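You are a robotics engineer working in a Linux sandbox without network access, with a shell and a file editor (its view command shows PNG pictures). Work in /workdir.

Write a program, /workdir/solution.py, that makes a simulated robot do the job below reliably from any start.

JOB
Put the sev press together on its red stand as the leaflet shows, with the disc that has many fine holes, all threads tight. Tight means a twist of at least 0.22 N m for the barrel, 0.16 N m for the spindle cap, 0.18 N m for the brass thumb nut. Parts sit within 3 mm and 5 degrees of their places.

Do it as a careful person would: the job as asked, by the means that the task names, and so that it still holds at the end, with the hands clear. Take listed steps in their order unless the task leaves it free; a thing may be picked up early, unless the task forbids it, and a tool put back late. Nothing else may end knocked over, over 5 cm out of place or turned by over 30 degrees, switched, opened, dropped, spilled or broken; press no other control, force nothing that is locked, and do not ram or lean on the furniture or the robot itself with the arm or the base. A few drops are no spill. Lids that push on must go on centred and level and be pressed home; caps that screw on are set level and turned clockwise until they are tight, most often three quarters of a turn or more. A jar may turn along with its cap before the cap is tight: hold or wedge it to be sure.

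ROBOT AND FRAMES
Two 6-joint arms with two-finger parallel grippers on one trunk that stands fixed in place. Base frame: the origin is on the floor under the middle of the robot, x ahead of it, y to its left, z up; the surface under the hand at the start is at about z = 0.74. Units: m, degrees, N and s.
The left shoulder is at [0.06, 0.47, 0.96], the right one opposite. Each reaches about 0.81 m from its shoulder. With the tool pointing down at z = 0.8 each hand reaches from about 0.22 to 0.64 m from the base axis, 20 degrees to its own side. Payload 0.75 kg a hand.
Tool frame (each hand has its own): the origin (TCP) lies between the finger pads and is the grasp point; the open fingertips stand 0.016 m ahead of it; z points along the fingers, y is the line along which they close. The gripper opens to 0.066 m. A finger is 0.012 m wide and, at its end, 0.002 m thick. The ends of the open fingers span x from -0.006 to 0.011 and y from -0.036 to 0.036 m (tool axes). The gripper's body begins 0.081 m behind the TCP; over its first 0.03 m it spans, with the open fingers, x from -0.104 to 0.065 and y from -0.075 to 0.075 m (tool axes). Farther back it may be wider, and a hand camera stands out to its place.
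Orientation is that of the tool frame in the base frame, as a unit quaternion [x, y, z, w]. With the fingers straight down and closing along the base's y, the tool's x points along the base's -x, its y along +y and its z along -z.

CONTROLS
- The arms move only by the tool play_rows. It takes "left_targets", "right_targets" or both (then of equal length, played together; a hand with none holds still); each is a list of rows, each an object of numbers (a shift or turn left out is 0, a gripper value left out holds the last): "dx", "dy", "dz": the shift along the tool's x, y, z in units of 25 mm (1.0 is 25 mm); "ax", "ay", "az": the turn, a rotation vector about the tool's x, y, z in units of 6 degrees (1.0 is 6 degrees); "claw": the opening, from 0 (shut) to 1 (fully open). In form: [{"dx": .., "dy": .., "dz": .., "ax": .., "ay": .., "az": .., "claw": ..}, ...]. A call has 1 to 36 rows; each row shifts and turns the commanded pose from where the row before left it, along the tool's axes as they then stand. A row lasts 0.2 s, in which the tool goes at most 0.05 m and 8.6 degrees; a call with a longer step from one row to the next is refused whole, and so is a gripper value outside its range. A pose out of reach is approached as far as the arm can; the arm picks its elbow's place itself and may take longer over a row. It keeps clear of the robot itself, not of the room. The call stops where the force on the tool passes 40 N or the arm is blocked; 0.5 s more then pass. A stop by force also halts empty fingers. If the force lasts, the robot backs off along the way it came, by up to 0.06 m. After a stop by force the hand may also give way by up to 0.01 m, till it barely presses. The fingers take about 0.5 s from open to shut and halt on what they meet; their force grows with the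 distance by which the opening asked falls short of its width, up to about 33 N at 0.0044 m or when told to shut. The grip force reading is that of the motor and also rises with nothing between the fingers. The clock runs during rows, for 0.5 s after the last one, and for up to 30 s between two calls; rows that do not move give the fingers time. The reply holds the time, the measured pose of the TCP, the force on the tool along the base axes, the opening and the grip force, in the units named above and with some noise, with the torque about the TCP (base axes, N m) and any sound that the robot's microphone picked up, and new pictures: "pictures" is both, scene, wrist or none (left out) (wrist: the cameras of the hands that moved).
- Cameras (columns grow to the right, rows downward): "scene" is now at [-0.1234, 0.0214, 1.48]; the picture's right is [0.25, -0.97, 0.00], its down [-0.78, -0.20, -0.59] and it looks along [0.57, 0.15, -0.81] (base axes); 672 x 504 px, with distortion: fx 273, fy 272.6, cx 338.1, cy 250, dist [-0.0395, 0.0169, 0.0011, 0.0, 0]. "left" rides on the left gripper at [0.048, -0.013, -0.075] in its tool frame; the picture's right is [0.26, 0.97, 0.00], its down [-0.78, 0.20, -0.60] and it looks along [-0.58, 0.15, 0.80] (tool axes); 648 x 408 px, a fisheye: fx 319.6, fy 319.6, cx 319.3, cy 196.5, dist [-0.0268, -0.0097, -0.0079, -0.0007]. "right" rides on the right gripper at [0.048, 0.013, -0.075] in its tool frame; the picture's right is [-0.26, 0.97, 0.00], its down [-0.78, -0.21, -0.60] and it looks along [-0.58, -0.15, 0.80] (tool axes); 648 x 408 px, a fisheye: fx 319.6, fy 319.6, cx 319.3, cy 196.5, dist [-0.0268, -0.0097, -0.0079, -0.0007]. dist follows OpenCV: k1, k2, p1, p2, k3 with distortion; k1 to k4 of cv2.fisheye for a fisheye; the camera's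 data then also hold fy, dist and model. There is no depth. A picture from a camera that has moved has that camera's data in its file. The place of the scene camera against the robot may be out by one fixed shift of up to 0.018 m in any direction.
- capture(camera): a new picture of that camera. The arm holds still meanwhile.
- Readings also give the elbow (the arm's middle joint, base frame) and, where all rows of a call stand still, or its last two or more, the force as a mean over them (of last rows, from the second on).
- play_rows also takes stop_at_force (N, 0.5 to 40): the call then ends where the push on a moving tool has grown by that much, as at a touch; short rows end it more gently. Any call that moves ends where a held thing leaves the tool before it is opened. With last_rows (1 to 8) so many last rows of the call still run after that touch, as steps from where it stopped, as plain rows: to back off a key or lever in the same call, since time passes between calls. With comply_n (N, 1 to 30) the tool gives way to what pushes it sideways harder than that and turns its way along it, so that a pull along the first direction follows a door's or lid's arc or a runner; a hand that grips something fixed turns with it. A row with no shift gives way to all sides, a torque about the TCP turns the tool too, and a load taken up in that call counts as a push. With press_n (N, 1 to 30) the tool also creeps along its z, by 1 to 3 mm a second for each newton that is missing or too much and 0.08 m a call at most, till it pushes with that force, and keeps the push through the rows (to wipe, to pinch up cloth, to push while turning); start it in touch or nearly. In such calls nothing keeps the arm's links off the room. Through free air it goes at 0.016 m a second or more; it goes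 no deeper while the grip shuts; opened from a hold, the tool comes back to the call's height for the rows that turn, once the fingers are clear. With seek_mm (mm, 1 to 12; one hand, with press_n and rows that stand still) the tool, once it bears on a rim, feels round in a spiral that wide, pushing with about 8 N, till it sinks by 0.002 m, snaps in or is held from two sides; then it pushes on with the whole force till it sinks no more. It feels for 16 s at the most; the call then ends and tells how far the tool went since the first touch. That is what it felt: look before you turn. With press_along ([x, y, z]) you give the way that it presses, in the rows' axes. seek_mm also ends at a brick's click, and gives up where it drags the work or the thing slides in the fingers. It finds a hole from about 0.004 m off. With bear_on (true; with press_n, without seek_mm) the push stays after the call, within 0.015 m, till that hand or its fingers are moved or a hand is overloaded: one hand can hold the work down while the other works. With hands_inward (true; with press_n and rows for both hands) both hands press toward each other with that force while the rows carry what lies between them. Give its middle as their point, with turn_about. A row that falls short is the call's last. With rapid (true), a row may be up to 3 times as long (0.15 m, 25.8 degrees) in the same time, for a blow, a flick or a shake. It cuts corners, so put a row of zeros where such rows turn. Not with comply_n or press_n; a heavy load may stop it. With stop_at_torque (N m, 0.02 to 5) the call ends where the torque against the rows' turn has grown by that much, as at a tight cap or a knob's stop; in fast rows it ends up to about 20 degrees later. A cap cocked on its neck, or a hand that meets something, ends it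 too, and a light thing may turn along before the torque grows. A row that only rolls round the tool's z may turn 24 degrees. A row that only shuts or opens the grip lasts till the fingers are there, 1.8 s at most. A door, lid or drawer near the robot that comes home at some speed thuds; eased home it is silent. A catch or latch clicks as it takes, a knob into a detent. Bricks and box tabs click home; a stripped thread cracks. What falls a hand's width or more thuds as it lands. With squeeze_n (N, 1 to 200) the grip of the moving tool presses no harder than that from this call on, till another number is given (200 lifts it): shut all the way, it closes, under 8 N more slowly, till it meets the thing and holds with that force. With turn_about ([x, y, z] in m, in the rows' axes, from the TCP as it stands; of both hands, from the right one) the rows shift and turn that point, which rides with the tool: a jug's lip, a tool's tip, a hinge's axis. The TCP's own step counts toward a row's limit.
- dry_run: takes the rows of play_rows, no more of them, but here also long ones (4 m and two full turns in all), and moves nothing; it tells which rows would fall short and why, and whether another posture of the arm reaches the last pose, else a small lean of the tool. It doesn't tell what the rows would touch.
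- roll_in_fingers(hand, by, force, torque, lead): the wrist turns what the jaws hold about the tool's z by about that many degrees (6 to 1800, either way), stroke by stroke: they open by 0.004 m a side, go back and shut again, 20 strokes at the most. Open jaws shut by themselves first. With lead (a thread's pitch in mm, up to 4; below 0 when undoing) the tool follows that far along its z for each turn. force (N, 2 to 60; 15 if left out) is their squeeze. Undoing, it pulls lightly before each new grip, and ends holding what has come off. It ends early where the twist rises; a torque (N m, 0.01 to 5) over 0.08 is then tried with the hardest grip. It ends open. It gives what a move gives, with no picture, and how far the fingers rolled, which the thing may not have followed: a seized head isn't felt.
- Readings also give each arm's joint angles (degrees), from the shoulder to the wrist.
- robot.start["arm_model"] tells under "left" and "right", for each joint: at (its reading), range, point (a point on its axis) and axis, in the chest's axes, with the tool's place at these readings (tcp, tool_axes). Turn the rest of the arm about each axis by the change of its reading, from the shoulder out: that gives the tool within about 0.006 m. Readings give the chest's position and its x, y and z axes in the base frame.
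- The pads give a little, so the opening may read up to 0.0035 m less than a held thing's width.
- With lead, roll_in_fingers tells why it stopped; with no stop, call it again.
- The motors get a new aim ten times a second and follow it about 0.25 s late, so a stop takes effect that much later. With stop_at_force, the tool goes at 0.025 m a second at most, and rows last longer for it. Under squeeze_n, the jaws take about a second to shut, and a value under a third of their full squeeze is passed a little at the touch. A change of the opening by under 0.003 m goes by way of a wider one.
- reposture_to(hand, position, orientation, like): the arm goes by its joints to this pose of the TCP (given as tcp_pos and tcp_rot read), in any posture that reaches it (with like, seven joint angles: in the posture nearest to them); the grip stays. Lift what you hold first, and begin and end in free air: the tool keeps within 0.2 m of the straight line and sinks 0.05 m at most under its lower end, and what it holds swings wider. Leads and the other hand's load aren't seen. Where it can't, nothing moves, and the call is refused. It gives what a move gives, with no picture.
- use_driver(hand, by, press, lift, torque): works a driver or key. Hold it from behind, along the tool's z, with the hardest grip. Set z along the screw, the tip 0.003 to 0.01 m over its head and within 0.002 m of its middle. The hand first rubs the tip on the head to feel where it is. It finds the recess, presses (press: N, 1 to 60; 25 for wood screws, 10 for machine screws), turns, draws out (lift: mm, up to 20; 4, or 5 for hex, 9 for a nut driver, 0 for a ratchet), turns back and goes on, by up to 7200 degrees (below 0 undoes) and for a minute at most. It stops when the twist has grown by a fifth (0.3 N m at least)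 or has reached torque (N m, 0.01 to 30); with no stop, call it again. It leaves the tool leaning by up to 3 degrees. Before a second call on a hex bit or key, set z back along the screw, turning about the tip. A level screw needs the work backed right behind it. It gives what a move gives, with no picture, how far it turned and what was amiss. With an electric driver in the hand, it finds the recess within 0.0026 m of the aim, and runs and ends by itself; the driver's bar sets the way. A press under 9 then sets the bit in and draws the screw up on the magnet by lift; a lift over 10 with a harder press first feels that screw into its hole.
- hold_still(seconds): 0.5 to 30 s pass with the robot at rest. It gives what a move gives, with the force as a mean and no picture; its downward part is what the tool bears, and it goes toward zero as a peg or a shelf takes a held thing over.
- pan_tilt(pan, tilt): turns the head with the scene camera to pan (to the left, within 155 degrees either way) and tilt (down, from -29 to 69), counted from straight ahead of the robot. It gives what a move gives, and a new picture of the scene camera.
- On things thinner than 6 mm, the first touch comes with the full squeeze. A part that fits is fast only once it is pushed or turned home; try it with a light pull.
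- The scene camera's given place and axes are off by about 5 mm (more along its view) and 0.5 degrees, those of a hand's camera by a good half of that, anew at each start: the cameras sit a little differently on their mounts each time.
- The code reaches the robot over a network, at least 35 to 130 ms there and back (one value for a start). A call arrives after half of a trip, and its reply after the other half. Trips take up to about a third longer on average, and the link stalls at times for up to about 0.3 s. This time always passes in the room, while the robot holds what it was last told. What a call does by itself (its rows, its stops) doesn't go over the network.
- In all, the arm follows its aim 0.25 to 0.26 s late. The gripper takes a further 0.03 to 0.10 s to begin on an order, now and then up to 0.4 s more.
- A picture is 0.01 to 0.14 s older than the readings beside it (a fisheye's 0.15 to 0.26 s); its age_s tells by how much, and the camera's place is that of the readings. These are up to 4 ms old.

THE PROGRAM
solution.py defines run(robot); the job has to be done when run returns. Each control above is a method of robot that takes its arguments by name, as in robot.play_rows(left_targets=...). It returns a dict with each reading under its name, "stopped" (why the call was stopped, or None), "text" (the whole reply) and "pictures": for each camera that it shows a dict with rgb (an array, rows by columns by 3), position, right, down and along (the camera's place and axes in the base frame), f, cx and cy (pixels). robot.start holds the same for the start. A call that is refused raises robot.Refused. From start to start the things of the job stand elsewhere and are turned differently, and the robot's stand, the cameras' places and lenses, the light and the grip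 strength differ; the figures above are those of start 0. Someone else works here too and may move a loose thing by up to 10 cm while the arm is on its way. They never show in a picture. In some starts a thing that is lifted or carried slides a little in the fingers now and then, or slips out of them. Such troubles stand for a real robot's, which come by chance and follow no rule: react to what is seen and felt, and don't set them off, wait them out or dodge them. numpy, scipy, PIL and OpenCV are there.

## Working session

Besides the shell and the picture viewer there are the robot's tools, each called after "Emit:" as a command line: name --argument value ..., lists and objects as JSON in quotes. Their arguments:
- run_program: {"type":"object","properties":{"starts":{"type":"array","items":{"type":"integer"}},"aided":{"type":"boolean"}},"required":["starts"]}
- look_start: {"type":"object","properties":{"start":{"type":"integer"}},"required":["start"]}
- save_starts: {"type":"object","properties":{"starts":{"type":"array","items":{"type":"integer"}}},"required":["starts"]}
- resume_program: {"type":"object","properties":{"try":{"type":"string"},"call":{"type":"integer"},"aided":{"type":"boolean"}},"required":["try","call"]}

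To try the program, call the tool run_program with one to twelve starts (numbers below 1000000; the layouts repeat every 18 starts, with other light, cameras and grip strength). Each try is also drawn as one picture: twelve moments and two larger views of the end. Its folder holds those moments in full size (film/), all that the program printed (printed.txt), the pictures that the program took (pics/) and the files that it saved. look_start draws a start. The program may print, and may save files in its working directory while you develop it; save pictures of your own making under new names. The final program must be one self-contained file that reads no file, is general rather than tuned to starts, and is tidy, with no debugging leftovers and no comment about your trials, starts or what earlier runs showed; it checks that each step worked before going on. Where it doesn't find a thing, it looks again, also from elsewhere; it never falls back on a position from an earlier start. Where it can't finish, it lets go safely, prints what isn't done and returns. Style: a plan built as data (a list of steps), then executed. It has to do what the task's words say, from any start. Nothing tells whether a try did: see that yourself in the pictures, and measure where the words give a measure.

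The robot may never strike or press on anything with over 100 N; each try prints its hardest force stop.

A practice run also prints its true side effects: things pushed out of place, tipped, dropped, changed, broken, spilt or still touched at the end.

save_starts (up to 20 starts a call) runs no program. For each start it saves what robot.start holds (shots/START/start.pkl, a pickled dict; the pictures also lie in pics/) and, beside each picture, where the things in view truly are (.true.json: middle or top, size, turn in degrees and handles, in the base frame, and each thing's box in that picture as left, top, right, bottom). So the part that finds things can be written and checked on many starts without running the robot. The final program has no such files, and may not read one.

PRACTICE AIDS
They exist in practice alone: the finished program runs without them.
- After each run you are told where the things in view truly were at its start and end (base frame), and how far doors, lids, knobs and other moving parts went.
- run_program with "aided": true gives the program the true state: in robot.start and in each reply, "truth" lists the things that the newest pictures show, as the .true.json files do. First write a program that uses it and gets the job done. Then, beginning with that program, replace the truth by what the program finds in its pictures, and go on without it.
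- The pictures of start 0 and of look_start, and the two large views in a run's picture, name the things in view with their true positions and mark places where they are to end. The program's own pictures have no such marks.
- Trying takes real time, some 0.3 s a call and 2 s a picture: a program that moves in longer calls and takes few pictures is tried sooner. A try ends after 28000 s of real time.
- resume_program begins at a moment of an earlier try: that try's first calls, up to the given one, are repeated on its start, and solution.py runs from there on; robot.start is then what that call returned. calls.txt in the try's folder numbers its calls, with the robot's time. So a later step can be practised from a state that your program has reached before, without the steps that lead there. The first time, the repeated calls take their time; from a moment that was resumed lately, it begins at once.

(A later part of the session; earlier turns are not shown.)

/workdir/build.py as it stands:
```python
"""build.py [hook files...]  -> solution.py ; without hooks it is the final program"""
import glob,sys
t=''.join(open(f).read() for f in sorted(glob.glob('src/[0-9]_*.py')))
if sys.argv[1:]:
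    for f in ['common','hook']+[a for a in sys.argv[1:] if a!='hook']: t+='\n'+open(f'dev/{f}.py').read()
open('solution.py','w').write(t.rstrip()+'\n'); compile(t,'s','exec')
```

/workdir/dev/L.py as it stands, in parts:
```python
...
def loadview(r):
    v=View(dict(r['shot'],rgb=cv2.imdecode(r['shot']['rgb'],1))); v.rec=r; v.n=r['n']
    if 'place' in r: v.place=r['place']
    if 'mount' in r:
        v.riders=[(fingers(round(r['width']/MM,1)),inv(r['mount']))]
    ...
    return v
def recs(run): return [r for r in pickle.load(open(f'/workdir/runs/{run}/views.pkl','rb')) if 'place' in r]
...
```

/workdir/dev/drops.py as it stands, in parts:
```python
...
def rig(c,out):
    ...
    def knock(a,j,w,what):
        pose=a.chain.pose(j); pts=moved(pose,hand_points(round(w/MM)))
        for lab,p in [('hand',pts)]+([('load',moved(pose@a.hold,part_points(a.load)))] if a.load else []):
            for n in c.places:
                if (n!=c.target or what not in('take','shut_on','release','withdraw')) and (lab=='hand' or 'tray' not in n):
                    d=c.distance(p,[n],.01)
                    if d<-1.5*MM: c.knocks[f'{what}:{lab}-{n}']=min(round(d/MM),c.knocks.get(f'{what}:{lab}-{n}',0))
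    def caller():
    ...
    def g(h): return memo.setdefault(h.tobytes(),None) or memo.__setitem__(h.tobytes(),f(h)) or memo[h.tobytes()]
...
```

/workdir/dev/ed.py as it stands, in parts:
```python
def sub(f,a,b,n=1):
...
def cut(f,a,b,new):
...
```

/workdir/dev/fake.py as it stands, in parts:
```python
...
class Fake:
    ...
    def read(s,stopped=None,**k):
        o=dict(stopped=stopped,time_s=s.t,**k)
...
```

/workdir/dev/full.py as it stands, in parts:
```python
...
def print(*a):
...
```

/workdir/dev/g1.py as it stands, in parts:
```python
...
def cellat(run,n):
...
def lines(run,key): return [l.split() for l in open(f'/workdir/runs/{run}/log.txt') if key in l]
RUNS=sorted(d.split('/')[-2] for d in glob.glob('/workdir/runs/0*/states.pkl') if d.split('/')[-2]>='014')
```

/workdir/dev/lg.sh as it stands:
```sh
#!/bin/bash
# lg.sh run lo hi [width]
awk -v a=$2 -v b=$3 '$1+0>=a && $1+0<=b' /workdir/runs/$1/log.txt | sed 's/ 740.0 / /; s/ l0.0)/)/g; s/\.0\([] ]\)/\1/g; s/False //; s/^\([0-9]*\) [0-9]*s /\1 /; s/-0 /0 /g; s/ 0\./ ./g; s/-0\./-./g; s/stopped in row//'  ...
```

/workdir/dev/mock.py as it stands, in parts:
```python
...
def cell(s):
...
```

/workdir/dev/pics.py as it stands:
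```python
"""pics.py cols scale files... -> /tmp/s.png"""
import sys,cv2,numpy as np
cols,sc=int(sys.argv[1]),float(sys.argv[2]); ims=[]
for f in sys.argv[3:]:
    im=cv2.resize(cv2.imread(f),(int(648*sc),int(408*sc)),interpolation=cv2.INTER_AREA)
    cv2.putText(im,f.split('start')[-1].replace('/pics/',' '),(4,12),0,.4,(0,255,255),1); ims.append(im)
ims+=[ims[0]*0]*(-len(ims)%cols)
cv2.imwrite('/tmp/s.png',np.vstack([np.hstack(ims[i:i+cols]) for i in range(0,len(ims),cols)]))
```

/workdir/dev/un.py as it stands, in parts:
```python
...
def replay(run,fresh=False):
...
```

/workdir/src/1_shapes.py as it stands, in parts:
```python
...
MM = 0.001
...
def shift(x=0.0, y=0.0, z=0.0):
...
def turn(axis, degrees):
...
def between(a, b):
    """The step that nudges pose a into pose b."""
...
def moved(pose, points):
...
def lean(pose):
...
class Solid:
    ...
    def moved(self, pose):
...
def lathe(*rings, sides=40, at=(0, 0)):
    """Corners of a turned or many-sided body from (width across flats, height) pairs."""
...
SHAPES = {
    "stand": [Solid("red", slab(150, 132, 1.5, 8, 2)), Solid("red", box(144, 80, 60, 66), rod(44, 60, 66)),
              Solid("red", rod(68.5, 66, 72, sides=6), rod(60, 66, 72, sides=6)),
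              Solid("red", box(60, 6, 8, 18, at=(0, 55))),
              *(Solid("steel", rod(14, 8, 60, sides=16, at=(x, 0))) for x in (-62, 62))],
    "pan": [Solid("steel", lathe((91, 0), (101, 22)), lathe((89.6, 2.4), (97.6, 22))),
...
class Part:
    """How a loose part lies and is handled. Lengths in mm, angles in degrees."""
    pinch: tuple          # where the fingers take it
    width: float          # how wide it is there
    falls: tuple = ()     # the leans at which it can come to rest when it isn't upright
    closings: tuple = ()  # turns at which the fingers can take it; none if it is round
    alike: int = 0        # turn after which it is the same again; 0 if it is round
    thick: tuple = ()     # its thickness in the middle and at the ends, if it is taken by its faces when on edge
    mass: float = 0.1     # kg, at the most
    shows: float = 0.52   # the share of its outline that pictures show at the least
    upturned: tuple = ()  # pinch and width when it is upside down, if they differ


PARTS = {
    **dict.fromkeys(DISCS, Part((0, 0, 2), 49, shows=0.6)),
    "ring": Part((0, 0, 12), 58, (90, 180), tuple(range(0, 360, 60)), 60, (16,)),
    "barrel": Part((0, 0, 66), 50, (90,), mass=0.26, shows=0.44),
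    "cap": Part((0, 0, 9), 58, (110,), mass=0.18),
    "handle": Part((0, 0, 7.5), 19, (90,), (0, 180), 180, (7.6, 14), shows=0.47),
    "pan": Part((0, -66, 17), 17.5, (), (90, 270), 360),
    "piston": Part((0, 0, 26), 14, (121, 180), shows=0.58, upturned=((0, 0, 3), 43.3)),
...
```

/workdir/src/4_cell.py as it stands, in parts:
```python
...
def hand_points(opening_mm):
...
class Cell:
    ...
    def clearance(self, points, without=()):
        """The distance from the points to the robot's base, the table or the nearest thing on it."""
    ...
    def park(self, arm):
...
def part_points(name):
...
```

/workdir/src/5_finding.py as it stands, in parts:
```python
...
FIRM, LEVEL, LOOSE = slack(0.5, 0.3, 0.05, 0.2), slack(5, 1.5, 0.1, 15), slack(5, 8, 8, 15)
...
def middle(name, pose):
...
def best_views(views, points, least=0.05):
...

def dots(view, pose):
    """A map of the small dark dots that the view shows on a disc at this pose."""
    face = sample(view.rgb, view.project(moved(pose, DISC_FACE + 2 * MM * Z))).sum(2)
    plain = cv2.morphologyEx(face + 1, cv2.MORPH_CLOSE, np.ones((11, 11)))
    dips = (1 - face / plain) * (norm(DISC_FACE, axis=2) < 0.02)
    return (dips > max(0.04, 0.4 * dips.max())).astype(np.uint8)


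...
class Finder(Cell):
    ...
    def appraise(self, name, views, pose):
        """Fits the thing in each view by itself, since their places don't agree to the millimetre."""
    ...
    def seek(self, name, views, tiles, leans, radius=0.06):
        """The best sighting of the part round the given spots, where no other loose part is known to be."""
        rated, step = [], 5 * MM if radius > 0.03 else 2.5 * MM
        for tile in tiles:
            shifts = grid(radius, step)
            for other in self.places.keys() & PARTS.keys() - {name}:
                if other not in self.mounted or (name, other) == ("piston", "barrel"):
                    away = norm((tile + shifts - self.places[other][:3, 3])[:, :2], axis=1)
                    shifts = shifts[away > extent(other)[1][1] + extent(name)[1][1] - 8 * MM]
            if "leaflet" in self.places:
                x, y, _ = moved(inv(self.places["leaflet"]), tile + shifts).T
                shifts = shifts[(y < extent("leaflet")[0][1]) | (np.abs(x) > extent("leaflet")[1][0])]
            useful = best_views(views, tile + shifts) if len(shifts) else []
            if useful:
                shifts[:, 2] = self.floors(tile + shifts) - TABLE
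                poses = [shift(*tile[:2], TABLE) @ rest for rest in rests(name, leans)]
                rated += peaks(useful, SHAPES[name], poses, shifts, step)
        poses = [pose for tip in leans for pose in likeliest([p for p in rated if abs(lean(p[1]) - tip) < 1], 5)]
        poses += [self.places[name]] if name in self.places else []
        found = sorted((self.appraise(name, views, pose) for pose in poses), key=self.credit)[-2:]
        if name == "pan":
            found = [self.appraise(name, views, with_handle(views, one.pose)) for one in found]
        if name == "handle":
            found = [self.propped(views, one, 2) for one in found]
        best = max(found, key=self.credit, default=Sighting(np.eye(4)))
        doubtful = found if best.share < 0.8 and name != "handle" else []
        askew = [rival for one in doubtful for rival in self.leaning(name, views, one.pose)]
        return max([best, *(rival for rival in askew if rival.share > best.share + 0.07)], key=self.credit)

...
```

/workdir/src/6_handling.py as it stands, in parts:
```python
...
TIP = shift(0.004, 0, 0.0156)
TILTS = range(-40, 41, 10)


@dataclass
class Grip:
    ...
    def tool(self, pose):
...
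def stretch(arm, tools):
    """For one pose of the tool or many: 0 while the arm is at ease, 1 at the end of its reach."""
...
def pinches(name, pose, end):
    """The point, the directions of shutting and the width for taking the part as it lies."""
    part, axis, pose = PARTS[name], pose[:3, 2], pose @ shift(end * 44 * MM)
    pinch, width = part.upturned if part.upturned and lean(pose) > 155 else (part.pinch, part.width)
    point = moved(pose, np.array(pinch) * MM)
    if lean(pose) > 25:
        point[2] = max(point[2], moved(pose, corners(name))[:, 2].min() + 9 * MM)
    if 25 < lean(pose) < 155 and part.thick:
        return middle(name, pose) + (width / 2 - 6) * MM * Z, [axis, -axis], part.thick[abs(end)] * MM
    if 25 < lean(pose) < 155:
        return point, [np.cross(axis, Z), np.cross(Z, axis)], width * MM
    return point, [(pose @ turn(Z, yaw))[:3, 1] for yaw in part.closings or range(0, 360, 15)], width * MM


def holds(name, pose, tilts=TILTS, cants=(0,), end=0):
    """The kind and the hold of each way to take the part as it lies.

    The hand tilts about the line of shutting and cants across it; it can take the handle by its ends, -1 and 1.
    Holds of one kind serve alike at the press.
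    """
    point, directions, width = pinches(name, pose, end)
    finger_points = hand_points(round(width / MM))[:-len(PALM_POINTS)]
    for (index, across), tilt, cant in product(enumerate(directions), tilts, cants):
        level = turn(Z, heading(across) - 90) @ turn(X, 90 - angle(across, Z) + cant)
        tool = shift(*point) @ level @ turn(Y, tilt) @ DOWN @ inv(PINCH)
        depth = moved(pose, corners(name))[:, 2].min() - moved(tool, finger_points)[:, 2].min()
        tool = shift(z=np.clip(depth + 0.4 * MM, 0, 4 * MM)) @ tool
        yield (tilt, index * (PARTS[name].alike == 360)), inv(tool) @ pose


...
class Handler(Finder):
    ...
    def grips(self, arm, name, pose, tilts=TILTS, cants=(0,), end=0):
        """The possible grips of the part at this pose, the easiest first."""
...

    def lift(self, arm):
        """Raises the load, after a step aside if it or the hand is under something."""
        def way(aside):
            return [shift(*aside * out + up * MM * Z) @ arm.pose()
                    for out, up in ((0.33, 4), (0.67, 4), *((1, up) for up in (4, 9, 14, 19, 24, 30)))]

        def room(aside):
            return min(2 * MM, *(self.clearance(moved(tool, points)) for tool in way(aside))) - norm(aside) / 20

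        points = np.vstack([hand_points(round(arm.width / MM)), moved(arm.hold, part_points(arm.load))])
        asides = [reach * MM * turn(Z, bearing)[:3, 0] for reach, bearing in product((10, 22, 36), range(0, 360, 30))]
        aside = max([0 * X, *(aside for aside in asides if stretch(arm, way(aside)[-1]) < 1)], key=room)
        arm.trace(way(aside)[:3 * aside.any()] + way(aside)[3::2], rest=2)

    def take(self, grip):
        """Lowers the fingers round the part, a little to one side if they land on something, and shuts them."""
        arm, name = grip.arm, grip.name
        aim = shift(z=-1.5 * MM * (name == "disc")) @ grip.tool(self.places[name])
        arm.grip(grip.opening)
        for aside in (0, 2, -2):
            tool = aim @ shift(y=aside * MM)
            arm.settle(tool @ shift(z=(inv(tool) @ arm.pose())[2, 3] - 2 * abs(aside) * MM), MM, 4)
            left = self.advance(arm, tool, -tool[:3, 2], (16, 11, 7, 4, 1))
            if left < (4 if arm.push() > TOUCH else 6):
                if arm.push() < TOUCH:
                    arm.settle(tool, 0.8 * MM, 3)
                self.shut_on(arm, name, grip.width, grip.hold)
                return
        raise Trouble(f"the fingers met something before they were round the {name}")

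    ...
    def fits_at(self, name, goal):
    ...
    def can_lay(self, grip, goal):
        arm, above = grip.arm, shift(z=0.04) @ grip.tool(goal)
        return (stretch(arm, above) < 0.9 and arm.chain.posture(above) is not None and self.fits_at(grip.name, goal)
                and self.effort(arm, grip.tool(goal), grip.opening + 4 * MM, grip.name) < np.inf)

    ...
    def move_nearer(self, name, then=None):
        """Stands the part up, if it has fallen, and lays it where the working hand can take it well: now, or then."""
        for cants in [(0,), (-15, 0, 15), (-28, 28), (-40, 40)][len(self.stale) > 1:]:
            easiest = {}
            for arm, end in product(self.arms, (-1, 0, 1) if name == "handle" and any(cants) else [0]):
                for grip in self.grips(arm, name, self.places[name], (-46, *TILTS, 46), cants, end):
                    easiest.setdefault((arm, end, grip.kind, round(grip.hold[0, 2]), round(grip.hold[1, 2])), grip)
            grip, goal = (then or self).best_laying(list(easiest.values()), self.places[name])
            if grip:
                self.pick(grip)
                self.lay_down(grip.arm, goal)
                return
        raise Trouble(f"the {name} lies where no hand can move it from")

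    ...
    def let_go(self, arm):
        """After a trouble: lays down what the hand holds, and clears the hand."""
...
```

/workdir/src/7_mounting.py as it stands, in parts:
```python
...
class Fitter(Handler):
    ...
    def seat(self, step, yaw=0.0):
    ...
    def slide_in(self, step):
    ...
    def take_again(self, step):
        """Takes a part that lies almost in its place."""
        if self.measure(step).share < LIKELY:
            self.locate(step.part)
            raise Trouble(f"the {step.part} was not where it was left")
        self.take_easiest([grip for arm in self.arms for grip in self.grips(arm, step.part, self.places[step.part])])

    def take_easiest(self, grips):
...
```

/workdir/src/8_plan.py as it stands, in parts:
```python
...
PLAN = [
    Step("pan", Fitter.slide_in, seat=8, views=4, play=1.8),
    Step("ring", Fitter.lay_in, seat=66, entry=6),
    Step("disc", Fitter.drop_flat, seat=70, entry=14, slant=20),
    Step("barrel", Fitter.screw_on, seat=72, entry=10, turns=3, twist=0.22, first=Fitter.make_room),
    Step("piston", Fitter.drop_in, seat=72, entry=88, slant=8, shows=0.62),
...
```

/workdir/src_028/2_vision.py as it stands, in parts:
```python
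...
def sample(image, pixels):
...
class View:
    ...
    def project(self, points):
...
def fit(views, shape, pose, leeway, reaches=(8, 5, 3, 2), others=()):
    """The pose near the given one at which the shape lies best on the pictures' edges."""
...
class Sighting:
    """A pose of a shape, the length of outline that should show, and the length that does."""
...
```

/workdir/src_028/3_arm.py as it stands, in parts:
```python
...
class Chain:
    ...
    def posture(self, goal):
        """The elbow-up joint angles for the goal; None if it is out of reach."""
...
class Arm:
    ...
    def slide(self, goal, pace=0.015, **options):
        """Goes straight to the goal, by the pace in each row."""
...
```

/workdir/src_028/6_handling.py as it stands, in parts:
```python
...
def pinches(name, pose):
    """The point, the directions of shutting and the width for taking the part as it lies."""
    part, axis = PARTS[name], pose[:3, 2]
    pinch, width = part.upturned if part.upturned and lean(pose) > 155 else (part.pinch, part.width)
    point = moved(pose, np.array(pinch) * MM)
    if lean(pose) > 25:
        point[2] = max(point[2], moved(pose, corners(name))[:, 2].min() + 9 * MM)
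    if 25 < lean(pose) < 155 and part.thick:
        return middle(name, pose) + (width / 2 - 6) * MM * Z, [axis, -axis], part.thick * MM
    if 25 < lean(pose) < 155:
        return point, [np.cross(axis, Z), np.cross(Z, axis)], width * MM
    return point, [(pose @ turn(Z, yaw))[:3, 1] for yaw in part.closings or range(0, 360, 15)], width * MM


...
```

```bash
cd /workdir && export OPENBLAS_NUM_THREADS=1; cat > /tmp/e.py <<'EOF'
exec(open('dev/ed.py').read())
cut('src/6_handling.py','    def lift(','    def take(','''    def lift(self, arm):
        """Raises the load, after a step aside if it or the hand is under something."""
        def rooms(step):
            way = [step * (part, part, 1) for part in (0.33, 0.67)] + [step + up * MM * Z for up in range(0, 31, 5)]
            return [self.clearance(points + at) for at in way]

        points = moved(arm.pose(), np.r_[hand_points(round(arm.width / MM)), moved(arm.hold, part_points(arm.load))])
        straight = rooms(4 * MM * Z)
        if min(straight) < min(straight[0], MM):
            steps = [moved(turn(Z, bearing), (reach * X + 4 * Z) * MM)
                     for reach, bearing in [(0, 0), *product((10, 22, 36), range(0, 360, 30))]]
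            arm.slide(shift(*max(steps, key=lambda step: min(2 * MM, *rooms(step)) - norm(step) / 20)) @ arm.pose())
        arm.slide(shift(z=0.03) @ arm.pose(), rest=2)

''')
sub('src/1_shapes.py','''    upturned: tuple = ()  # pinch and width when it is upside down, if they differ
''','''    upturned: tuple = ()  # pinch and width when it is upside down, if they differ
    end: tuple = (0, 0)   # from the pinch to an end by which it can also be taken
''')
sub('src/1_shapes.py','(7.6, 14), shows=0.47)','(7.6, 14), shows=0.47, end=(44, 0))')
sub('src/1_shapes.py','(90, 270), 360)','(90, 270), 360, end=(0, -22))')
sub('src/6_handling.py','''    part, axis, pose = PARTS[name], pose[:3, 2], pose @ shift(end * 44 * MM)
''','''    part, axis = PARTS[name], pose[:3, 2]
    pose = pose @ shift(*np.array(part.end) * end * MM)
''')
sub('src/6_handling.py','it can take the handle by its ends, -1 and 1.','it takes the part by an end if that is 1 or -1.')
sub('src/6_handling.py','''TILTS = range(-40, 41, 10)
''','''TILTS = range(-40, 41, 10)
ALL_TILTS = (-46, *TILTS, 46)
''')
sub('src/6_handling.py','self.places[name], (-46, *TILTS, 46), cants','self.places[name], ALL_TILTS, cants')
sub('src/7_mounting.py','''        self.take_easiest([grip for arm in self.arms for grip in self.grips(arm, step.part, self.places[step.part])])
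''','''        self.take_easiest([grip for arm, end in product(self.arms, (0, 1))
                           for grip in self.grips(arm, step.part, self.places[step.part], ALL_TILTS, end=end)])
''')
sub('src/6_handling.py','''        arm, above = grip.arm, shift(z=0.04) @ grip.tool(goal)
        return (stretch(arm, above) < 0.9 and arm.chain.posture(above) is not None and self.fits_at(grip.name, goal)
''','''        arm, above, hand = grip.arm, shift(z=0.04) @ grip.tool(goal), hand_points(round(grip.opening / MM))
        return (stretch(arm, above) < 0.9 and arm.chain.posture(above) is not None and self.fits_at(grip.name, goal)
                and all(self.clearance(moved(tool, hand), [grip.name]) > 3 * MM for tool in [above, *grip.way(goal)])
''')
EOF
python3 /tmp/e.py; awk 'length>120{print FILENAME": "FNR}' src/*.py; cat > /tmp/ag.py <<'EOF'
exec(open('/workdir/dev/drops.py').read().split("if __name__==")[0])
for s in range(18):
  res=[]
  for hy in (0,45,90,135):
    c=cell(s); out=[]; c.knocks={}; rig(c,out)
    for st in PLAN[:8]: c.places[st.part]=c.seat(st,0 if st.part=='pan' else hy); c.mounted.append(st.part)
    c.mounted.remove('pan'); c.target='pan'; c.measure=lambda st:Sighting(np.eye(4),10,10)
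    hover=c.hover
    def h(g): out.append(f'{g.arm.side[0]}{g.kind[0]}/{g.effort:.1f}'); hover(g)
    c.hover=h
    def finish(): c.slide_in(PLAN[-1]); c.mounted.append('pan'); [c.let_go(a) or c.park(a) for a in c.arms]
    try: finish()
    except Trouble as e: out.append('FAIL '+str(e)[:12])
    res.append(' '.join(out)+str(c.knocks or ''))
  print(s,res)
EOF
(python3 dev/whole.py "[1,4]" > /tmp/d0.txt 2>&1 &); python3 /tmp/ag.py; python3 dev/drops.py "[3,50,145,180,186,111,158,188]"; cat /tmp/d0.txt
```

```text
0 ['l40/0.8', 'l40/0.8', 'l40/0.8', 'l40/0.8']
1 ['FAIL no hand gets', 'FAIL no hand gets', 'FAIL no hand gets', 'FAIL no hand gets']
2 ['l40/0.8', 'l40/0.8', 'l40/0.8', 'l40/0.8']
3 ['FAIL no hand gets', 'FAIL no hand gets', 'FAIL no hand gets', 'FAIL no hand gets']
4 ['r40/0.9', 'r40/0.9', 'r40/0.9', 'r40/0.9']
5 ['l-46/1.8', 'l-46/1.8', 'l-46/1.8', 'l-46/1.8']
6 ['FAIL no hand gets', 'FAIL no hand gets', 'FAIL no hand gets', 'FAIL no hand gets']
7 ['l-46/1.4', 'l-46/1.4', 'l-46/1.4', 'l-46/1.4']
8 ['l-46/1.8', 'l-46/1.8', 'l-46/1.8', 'l-46/1.8']
9 ['l40/0.8', 'l40/0.8', 'l40/0.8', 'l40/0.8']
10 ['FAIL no hand gets', 'FAIL no hand gets', 'FAIL no hand gets', 'FAIL no hand gets']
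11 ['l40/0.9', 'l40/0.9', 'l40/0.9', 'l40/0.9']
12 ['l-46/1.9', 'l-46/1.9', 'l-46/1.9', 'l-46/1.9']
13 ['r40/2.4', 'r40/2.4', 'r40/2.4', 'r40/2.4']
14 ['l40/0.8', 'l40/0.8', 'l40/0.8', 'l40/0.8']
15 ['l20/1.8', 'l20/1.8', 'l20/1.8', 'l20/1.8']
16 ['FAIL no hand gets', 'FAIL no hand gets', 'FAIL no hand gets', 'FAIL no hand gets']
17 ['FAIL no hand gets', 'FAIL no hand gets', 'FAIL no hand gets', 'FAIL no hand gets']
3 ok L14 ring l0 (118,52,z0) 1s L-10/0.1 
50 ok L14 nut l180 (-0,-87,z0) 11s L-46/1.4 >l90 L10/2.0 >l30 L0/0.0 
145 ok L9 handle l0 (-112,-4,z0) 2s L0/2.5 >l0 L-10/0.1 KNOCK {'pick:load-stand': -3}
180 ok L4 handle l0 (71,-109,z0) 5s R10/4.0 >l0 L-30/0.5 KNOCK {'pick:load-stand': -3}
186 ok L0 cap l110 (-110,82,z0) 6s L40/5.7 >l15 L0/0.0 
111 ok L8 disc l0 (-71,-3,z8) 9s L30/1.4 >l0 L0/0.7 KNOCK {'lay_down:load-stand': -2}
158 ok L7 nut l180 (-46,116,z0) 18s L40/1.4 >l90 L30/0.5 >l15 L0/0.0 
188 ok L7 ring l180 (65,-107,z0) 9s L30/0.9 >l90 L0/0.0 >l30 L0/0.0 
1 70s | pan L10/.2 | ring L-20/.9 | disc L0/.0 | barrel R0/.0 >l0 L-20/.6 | piston R-40/1.0 >l0 L-10/.2 | cap R-10/.1 ASIDE10 >l0 L-20/1.2 | handle R0/.0 >l0 L-20/1.2 | nut R0/.0 >l0 L-20/1.2 | AGAIN FAIL no hand gets at the part {'lay_down:hand-stand': -3, 'withdraw:hand-stand': -3}
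```

```bash
cd /workdir && export OPENBLAS_NUM_THREADS=1; cat /tmp/d0.txt | tail -1; sed 's/if d<-1.5\*MM: /if d<-1.5*MM: print(c.target,what,lab,n,round(d\/MM),(moved(inv(pose),p[np.argmin([c.distance(q[None],[n],.01) for q in p])])\/MM).round(),round(w\/MM),(moved(inv(c.places["stand"]),pose[:3,3])\/MM).round()); /' dev/drops.py > /tmp/drops.py; sed 's#/workdir/dev/drops.py#/tmp/drops.py#' dev/whole.py > /tmp/whole.py; (python3 /tmp/drops.py "[145,180]" > /tmp/d1.txt &); python3 /tmp/whole.py "[1]" | cut -c1-200 | tail -12; cat /tmp/d1.txt
```

```text
1 70s | pan L10/.2 | ring L-20/.9 | disc L0/.0 | barrel R0/.0 >l0 L-20/.6 | piston R-40/1.0 >l0 L-10/.2 | cap R-10/.1 ASIDE10 >l0 L-20/1.2 | handle R0/.0 >l0 L-20/1.2 | nut R0/.0 >l0 L-20/1.2 | AGAIN FAIL no hand gets at the part {'lay_down:hand-stand': -3, 'withdraw:hand-stand': -3}
piston lay_down hand stand -3 [ 65.  75. -81.] 13 [ 61. 138.  43.]
piston withdraw hand stand -3 [ 65.  75. -81.] 27 [ 63. 134.  42.]
piston withdraw hand stand -2 [ 65.  50. -81.] 27 [ 63. 133.  44.]
1 75s | pan L10/.2 | ring L-20/.9 | disc L0/.0 | barrel R0/.0 >l0 L-20/.6 | piston R-40/1.0 >l0 L-10/.2 | cap R-10/.1 ASIDE10 >l0 L-20/1.2 | handle R0/.0 >l0 L-20/1.2 | nut R0/.0 >l0 L-20/1.2 | AGAIN 
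handle pick load stand -3 [61.  6. 21.] 18 [-115.   -4.   26.]
145 ok L9 handle l0 (-112,-4,z0) 2s L0/2.5 >l0 L-10/0.1 KNOCK {'pick:load-stand': -3}
handle pick load stand -3 [102.   4.  40.] 19 [  92. -153.   25.]
180 ok L4 handle l0 (71,-109,z0) 5s R10/4.0 >l0 L-30/0.5 KNOCK {'pick:load-stand': -3}
```

```bash
cd /workdir && python3 dev/pics.py 4 0.6 runs/030_start145/pics/{863,865,887,901,907,938,942,956,959,962,983,992,996,1029,1033,1046,1079,1081,1112,1128}_left.png; grep -n "missed the nut" runs/029_start138/log.txt; sh dev/lg.sh 029_start138 712 760 200 | head -40
```

```text
235:733 1467s PRINT Trouble: the fingers missed the nut; trying again.
714 seek nut 2 1 .79/21 (127.2 -49.1 4.1 y92.8) true (128.8 -50.3 4 y91 t0)
714 PICK left nut tilt (-20, 0) eff .52 open 40 (371 -66.7 743.8 y-.4)
718 confirm nut .53 [0.6 -1.5 -.1 | 0 0 2.2]
720 confirm nut .55 [1.2 -.5 -.1 | 0 0 1.1]
728 advance left 1.9 [-.2 -.1 2 | .3 -.2 -.1] P 4.9 
733 PRINT Trouble: the fingers missed the nut; trying again.
740 press 2 .64/549 [0.2 .5 0 | 0 0 -0] true (429 59 y-93.0)
745 MOVED grey tray [0.4 -9.3 -.4 | 0 0 -1]
745 seek nut 2 1 .83/23 (145.4 -9.3 4.1 y95.7 l8.3) true (147.8 -11.3 4 y103 t0)
745 PICK right nut tilt (0, 0) eff .04 open 40 (409.8 -86.6 743.8 y2.5 l8.3)
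747 confirm nut .72 [-.2 .4 0 | 0 0 -1.2]
749 confirm nut .63 [0.8 -.2 -.4 | 0 0 -2.6]
756 advance left 1.3 [0.5 -.2 1.3 | 0 .2 -.2] P 6.5 
```

View /tmp/s.png

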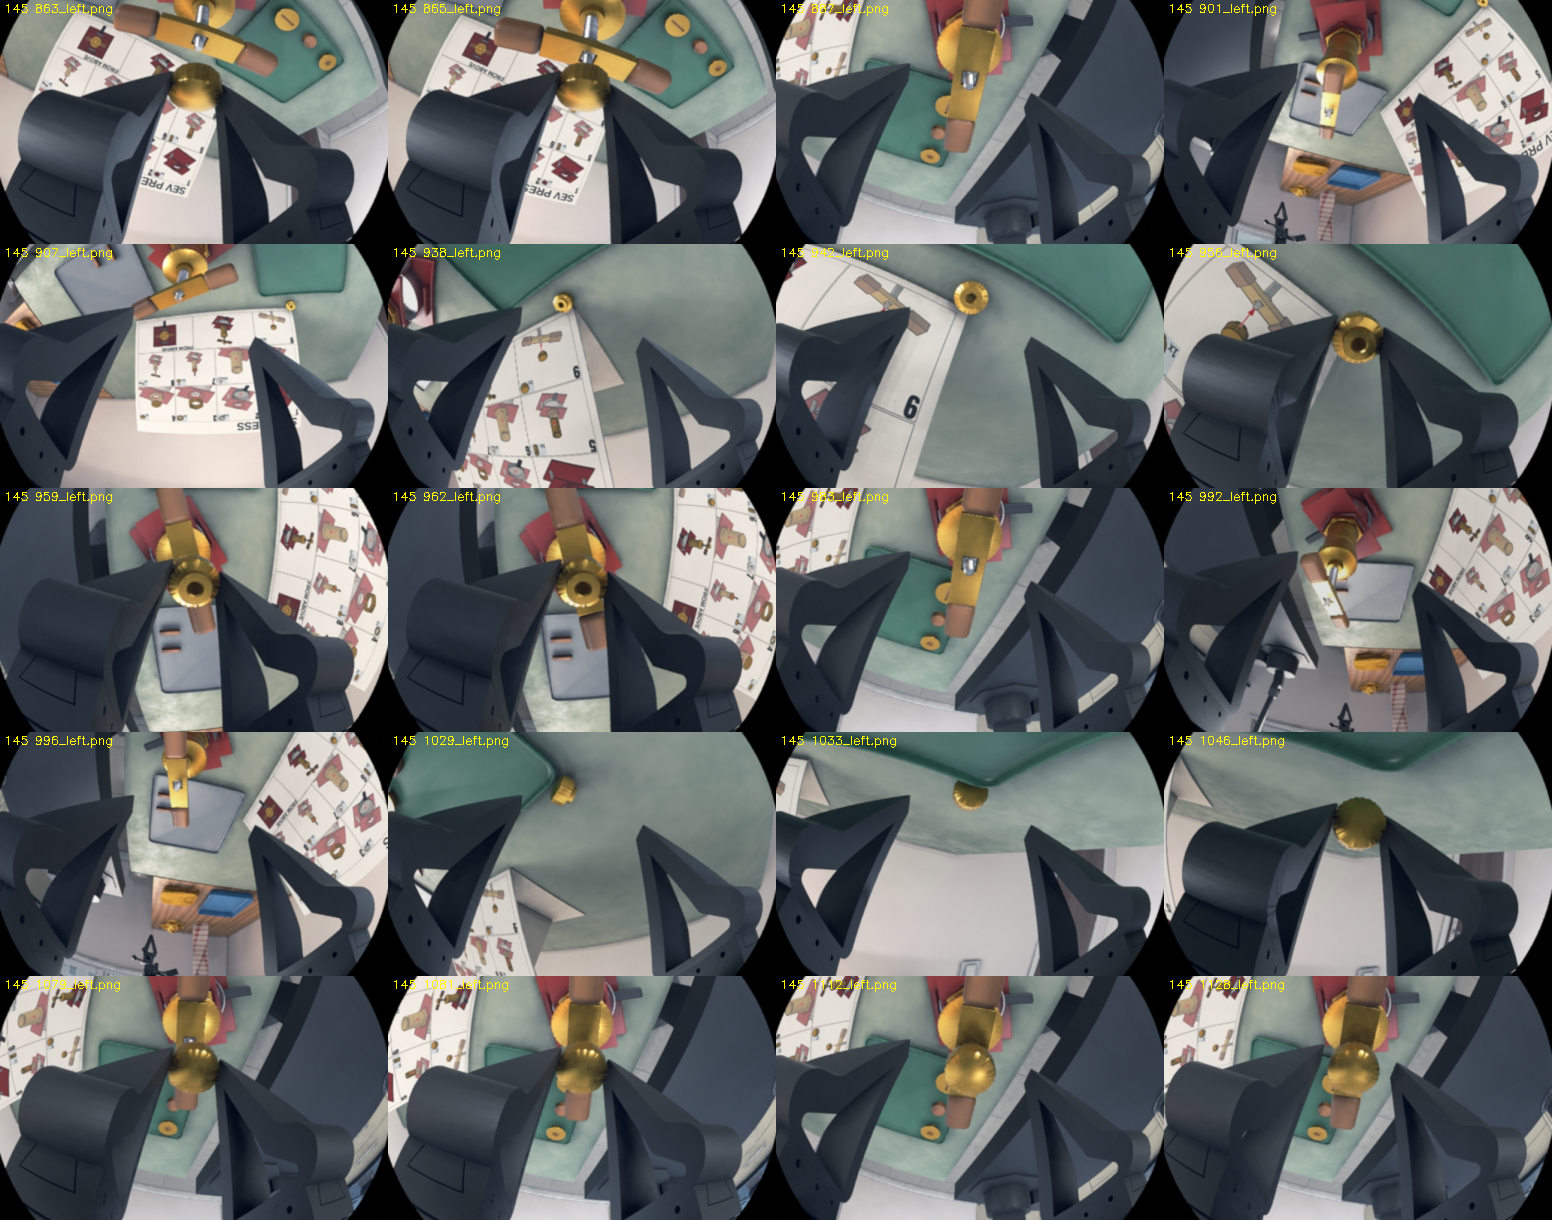

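```bash
cd /workdir && export OPENBLAS_NUM_THREADS=1; grep -c "missed the nut" runs/0[2-3]*/printed.txt | grep -v ":0"; ls runs/0[2-3]*/printed.txt | wc -l; cat > /tmp/n1.py <<'EOF'
exec(open('/workdir/dev/un.py').read())
FLIP=shift(z=18*MM)@turn(X,180)
def darkness(v,pose):
    p=fit([v],SHAPES['nut'],pose,LEVEL)
    def ring(r): return sample(v.rgb,v.project(moved(p,np.array([r*MM*turn(Z,a)[:3,0] for a in range(0,360,20)])))).sum(1)
    return round(float(np.median(ring(1.6))/np.median(ring(5.3))),2)
def test(c,vs,spot,tag):
    c.places.pop('nut',None); c.leaning=lambda *a:[]
    F=[c.seek('nut',vs,[spot],(l,),.02) for l in (0,180)]
    print(tag,[(round(float(f.share),2),round(f.due),round(float(f.evidence),1)) for f in F],[darkness(v,F[1].pose) for v in vs],flush=True)
if sys.argv[1]=='a':
    c,V=replay('030_start145'); vs=[V(938),V(940)]
    f=c.seek('nut',vs,[np.array([.55,.28,.74]),np.array([.55,.2,.74])],(0,180)); print(middle('nut',f.pose))
    test(c,vs,middle('nut',f.pose),'145 UP'); test(c,[V(942),V(944)],middle('nut',f.pose),'145 UP hover')
    c,V=replay('030_start139')
    for ns in ((793,795),(804,806),(814,816),(860,862)): test(c,[V(n) for n in ns],np.array([.507,.102,.749]),'139 UP')
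for run in [r for r in RUNS if r>='021'][sys.argv[1]=='a'::2]:
    L=[l for l in lines(run,'seek nut') if l[4:6]==['2','1']][:2]
    if L: RR=recs(run)
    for l in L:
        n=int(l[0]); rr=[r for r in RR if r['n']<=n][-2:]; t=[t for r in rr for t in r['truth'] if 'nut' in t['name']]
        if t and not 20<t[0]['tilt']<160:
            try: c=cellat(run,n)
            except Exception: continue
            test(c,[loadview(r) for r in rr],np.array(t[0]['centre']),run+(' UP' if t[0]['tilt']>90 else ''))
EOF
(timeout 200 python3 /tmp/n1.py b > /tmp/d1.txt 2>&1 &); timeout 200 python3 /tmp/n1.py a; cat /tmp/d1.txt
```

```text
runs/029_start138/printed.txt:1
runs/030_start145/printed.txt:2
55
[0.539  0.2701 0.7477]
145 UP [(0.6, 48, 10.8), (0.55, 80, 13.2)] [0.24, 0.48]
145 UP hover [(0.36, 78, -2.5), (0.4, 137, 1.5)] [0.51, 0.57]
cal True
139 UP [(0.84, 25, 12.6), (0.87, 40, 20.4)] [0.19, 0.25]
139 UP [(0.79, 26, 11.6), (0.86, 41, 20.6)] [0.17, 0.18]
139 UP [(0.8, 27, 12.5), (0.83, 45, 21.0)] [0.16, 0.17]
139 UP [(0.58, 76, 14.9), (0.67, 121, 33.7)] [0.17, 0.22]
021_start71 [(0.76, 54, 20.8), (0.48, 95, 8.6)] [1.09, 0.93]
021_start71 [(0.66, 63, 17.5), (0.52, 107, 13.7)] [1.12, 1.1]
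021_start84 [(0.86, 43, 21.5), (0.56, 72, 12.5)] [1.11, 1.03]
021_start84 [(0.83, 44, 20.5), (0.56, 72, 12.5)] [1.08, 1.07]
023_start71 [(0.81, 54, 23.7), (0.49, 94, 9.8)] [1.08, 0.91]
023_start71 [(0.69, 63, 19.7), (0.5, 108, 11.3)] [1.09, 1.09]
024_start103 UP [(0.62, 27, 7.0), (0.83, 41, 19.3)] [0.29, 0.38]
024_start103 UP [(0.79, 28, 12.4), (0.84, 44, 20.8)] [0.32, 0.37]
024_start93 [(0.82, 37, 17.0), (0.53, 59, 8.6)] [1.16, 1.05]
024_start97 [(0.9, 63, 33.7), (0.57, 109, 19.3)] [1.04, 0.92]
024_start97 [(0.63, 61, 15.4), (0.46, 103, 7.1)] [0.88, 1.16]
025_start103 UP [(0.91, 26, 15.4), (0.92, 42, 23.8)] [0.35, 0.37]
025_start111 [(0.83, 40, 18.8), (0.6, 66, 14.2)] [1.08, 1.13]
025_start120 [(0.75, 49, 19.0), (0.5, 82, 9.3)] [1.11, 0.94]
025_start120 [(0.85, 62, 29.9), (0.56, 105, 17.6)] [1.05, 1.05]
029_start130 [(0.91, 63, 33.6), (0.58, 108, 21.1)] [0.92, 1.05]
029_start130 [(0.77, 63, 24.6), (0.48, 108, 9.8)] [1.03, 1.0]
029_start133 [(0.87, 63, 31.7), (0.55, 109, 17.9)] [1.04, 0.96]
029_start133 [(0.59, 61, 12.7), (0.4, 102, 0.7)] [1.1, 1.11]
029_start135 [(0.86, 47, 23.5), (0.58, 80, 15.6)] [1.05, 0.97]
029_start135 [(0.8, 33, 14.8), (0.56, 54, 10.1)] [1.09, 1.03]
029_start137 [(0.67, 34, 10.3), (0.51, 54, 6.9)] [1.08, 1.2]
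029_start137 [(0.64, 62, 16.5), (0.43, 109, 4.5)] [1.17, 1.03]
021_start54 [(0.7, 54, 17.6), (0.46, 92, 6.3)] [1.02, 1.09]
021_start54 [(0.59, 62, 12.9), (0.44, 108, 5.0)] [1.09, 1.3]
021_start64 [(0.7, 64, 20.8), (0.47, 108, 8.8)] [1.07, 0.95]
021_start64 [(0.72, 48, 16.5), (0.49, 79, 8.3)] [1.01, 1.02]
021_start75 [(0.65, 36, 10.3), (0.46, 57, 4.6)] [1.18, 1.05]
021_start85 UP [(0.89, 27, 15.0), (0.87, 42, 21.5)] [0.53, 0.45]
024_start101 [(0.67, 33, 10.1), (0.49, 54, 5.8)] [1.15, 1.09]
024_start91 [(0.81, 63, 27.4), (0.54, 109, 16.5)] [1.1, 1.16]
024_start91 [(0.8, 45, 19.4), (0.51, 75, 9.3)] [1.1, 1.0]
024_start94 [(0.91, 63, 33.9), (0.6, 109, 22.8)] [1.03, 1.22]
024_start94 [(0.72, 40, 14.2), (0.53, 65, 9.4)] [1.27, 1.14]
024_start99 [(0.88, 59, 30.4), (0.59, 102, 20.3)] [1.16, 0.93]
024_start99 [(0.82, 35, 16.1), (0.58, 57, 11.4)] [1.17, 1.15]
025_start110 [(0.7, 63, 20.5), (0.47, 108, 8.0)] [1.07, 0.96]
025_start110 [(0.64, 38, 10.6), (0.43, 62, 2.6)] [1.11, 1.19]
025_start112 [(0.9, 63, 33.0), (0.6, 109, 23.2)] [1.07, 1.22]
025_start112 [(0.84, 35, 16.9), (0.52, 55, 7.8)] [1.17, 1.17]
025_start119 [(0.86, 40, 20.2), (0.59, 68, 14.3)] [1.14, 1.12]
025_start125 [(0.7, 64, 20.6), (0.45, 108, 5.8)] [1.16, 0.99]
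025_start125 [(0.64, 62, 15.9), (0.43, 108, 4.1)] [1.19, 1.04]
029_start131 [(0.74, 51, 18.8), (0.49, 87, 8.8)] [1.21, 1.07]
029_start131 [(0.57, 63, 12.2), (0.4, 106, 0.6)] [1.06, 1.01]
029_start134 [(0.91, 58, 31.2), (0.61, 98, 21.7)] [1.08, 1.07]
029_start134 [(0.65, 29, 8.5), (0.49, 48, 5.4)] [1.07, 1.18]
029_start136 [(0.69, 62, 19.5), (0.46, 108, 7.3)] [1.25, 0.94]
029_start136 [(0.69, 64, 19.7), (0.48, 107, 9.6)] [1.1, 1.01]
029_start138 [(0.78, 50, 20.6), (0.51, 83, 9.8)] [1.03, 0.94]
029_start138 [(0.79, 50, 21.1), (0.51, 85, 10.8)] [0.95, 0.98]
```

```bash
cd /workdir && export OPENBLAS_NUM_THREADS=1; cat > /tmp/e.py <<'EOF'
exec(open('dev/ed.py').read())
sub('src/5_finding.py','''def dots(view, pose):''','''def shows_bore(views, pose):
    """Whether the nut is seen to lie at this pose with its dark bore upward."""
    for view in best_views(views, moved(pose, part_points("nut"))) if lean(pose) > 155 else []:
        rings = moved(fit([view], SHAPES["nut"], pose, LEVEL), MM * np.array([lathe((3.2, 0)), lathe((10.6, 0))]))
        bore, rim = np.median(sample(view.rgb, view.project(rings)).sum(2), axis=1)
        if bore < 0.6 * rim:
            return True
    return False


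def dots(view, pose):''')
sub('src/5_finding.py','''        found = sorted((self.appraise(name, views, pose) for pose in poses), key=self.credit)[-2:]
''','''        found = sorted((self.appraise(name, views, pose) for pose in poses), key=self.credit)
        upturned = [one for one in found if name == "nut" and one.share > found[-1].share - 0.15
                    and norm(between(one.pose, found[-1].pose)[:2]) < 6 * MM and shows_bore(views, one.pose)]
        found = (upturned or found)[-2:]
''')
EOF
python3 /tmp/e.py; awk 'length>120{print FILENAME": "FNR}' src/*.py
python3 - <<'EOF'
t=open('/tmp/n1.py').read()
i=t.index('def test'); j=t.index('if sys.argv[1]')
t=t[:i]+'''def test(c,vs,spot,tag):
    c.places.pop('nut',None); c.misses=[]; f=c.seek('nut',vs,[spot],(0,43,90,180),.03); print(tag[4:],round(lean(f.pose)),round(float(f.share),2),end=' | ',flush=True)
'''+t[j:].replace("r>='021'","r>='025'")
open('/tmp/n2.py','w').write(t)
EOF
(timeout 100 python3 /tmp/n2.py b > /tmp/d1.txt 2>&1; python3 dev/whole.py "[4]" >> /tmp/d1.txt 2>&1 ) & timeout 100 python3 /tmp/n2.py a; python3 dev/whole.py "[17]"; wait; cat /tmp/d1.txt
```

```text
[0.539  0.2701 0.7477]
UP 164 0.86 | UP hover 21 0.96 | UP 180 0.87 | UP 180 0.86 | UP 180 0.83 | UP 180 0.67 | start110 0 0.7 | start110 0 0.64 | start112 0 0.9 | start112 0 0.84 | start119 0 0.86 | start125 0 0.7 | start125 0 0.64 | start131 0 0.74 | start131 0 0.57 | start134 0 0.91 | start134 10 0.81 | start136 0 0.69 | start136 0 0.69 | start138 0 0.78 | start138 0 0.79 | 17 66s | pan L0/.1 | ring L-20/.3 | disc L0/.0 | barrel R-30/.7 >l0 L-10/.4 | piston L-10/.5 | cap R-20/.2 >l0 L-10/.3 | handle R0/.8 >l50 R-10/.2 >l0 L-20/.5 | nut L-20/1.0 >l0 L0/.1 | AGAIN FAIL no hand gets at the part 
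start103 UP 180 0.92 | start111 0 0.83 | start120 0 0.75 | start120 0 0.85 | start130 0 0.91 | start130 0 0.77 | start133 0 0.87 | start133 0 0.59 | start135 0 0.86 | start135 0 0.8 | start137 10 0.81 | start137 0 0.64 | 4 64s | pan L-10/.1 >l0 R-20/.8 | ring L-30/1.0 | disc L-10/.1 | barrel L-20/.2 | piston R-20/.2 >l0 L-20/.2 | cap R-10/.1 >l0 L-20/.2 | handle L-40/1.3 | nut R-10/.1 >l0 L-30/.5 | again right 
```

```bash
cd /workdir && cp -r src src_029; python3 build.py && wc -l solution.py && python3 -c "import ast;ast.parse(open('solution.py').read())" && cp solution.py solution_029.py && diff <(cat solution_028.py) solution.py | wc -l
```

```text
2165 solution.py
250
```

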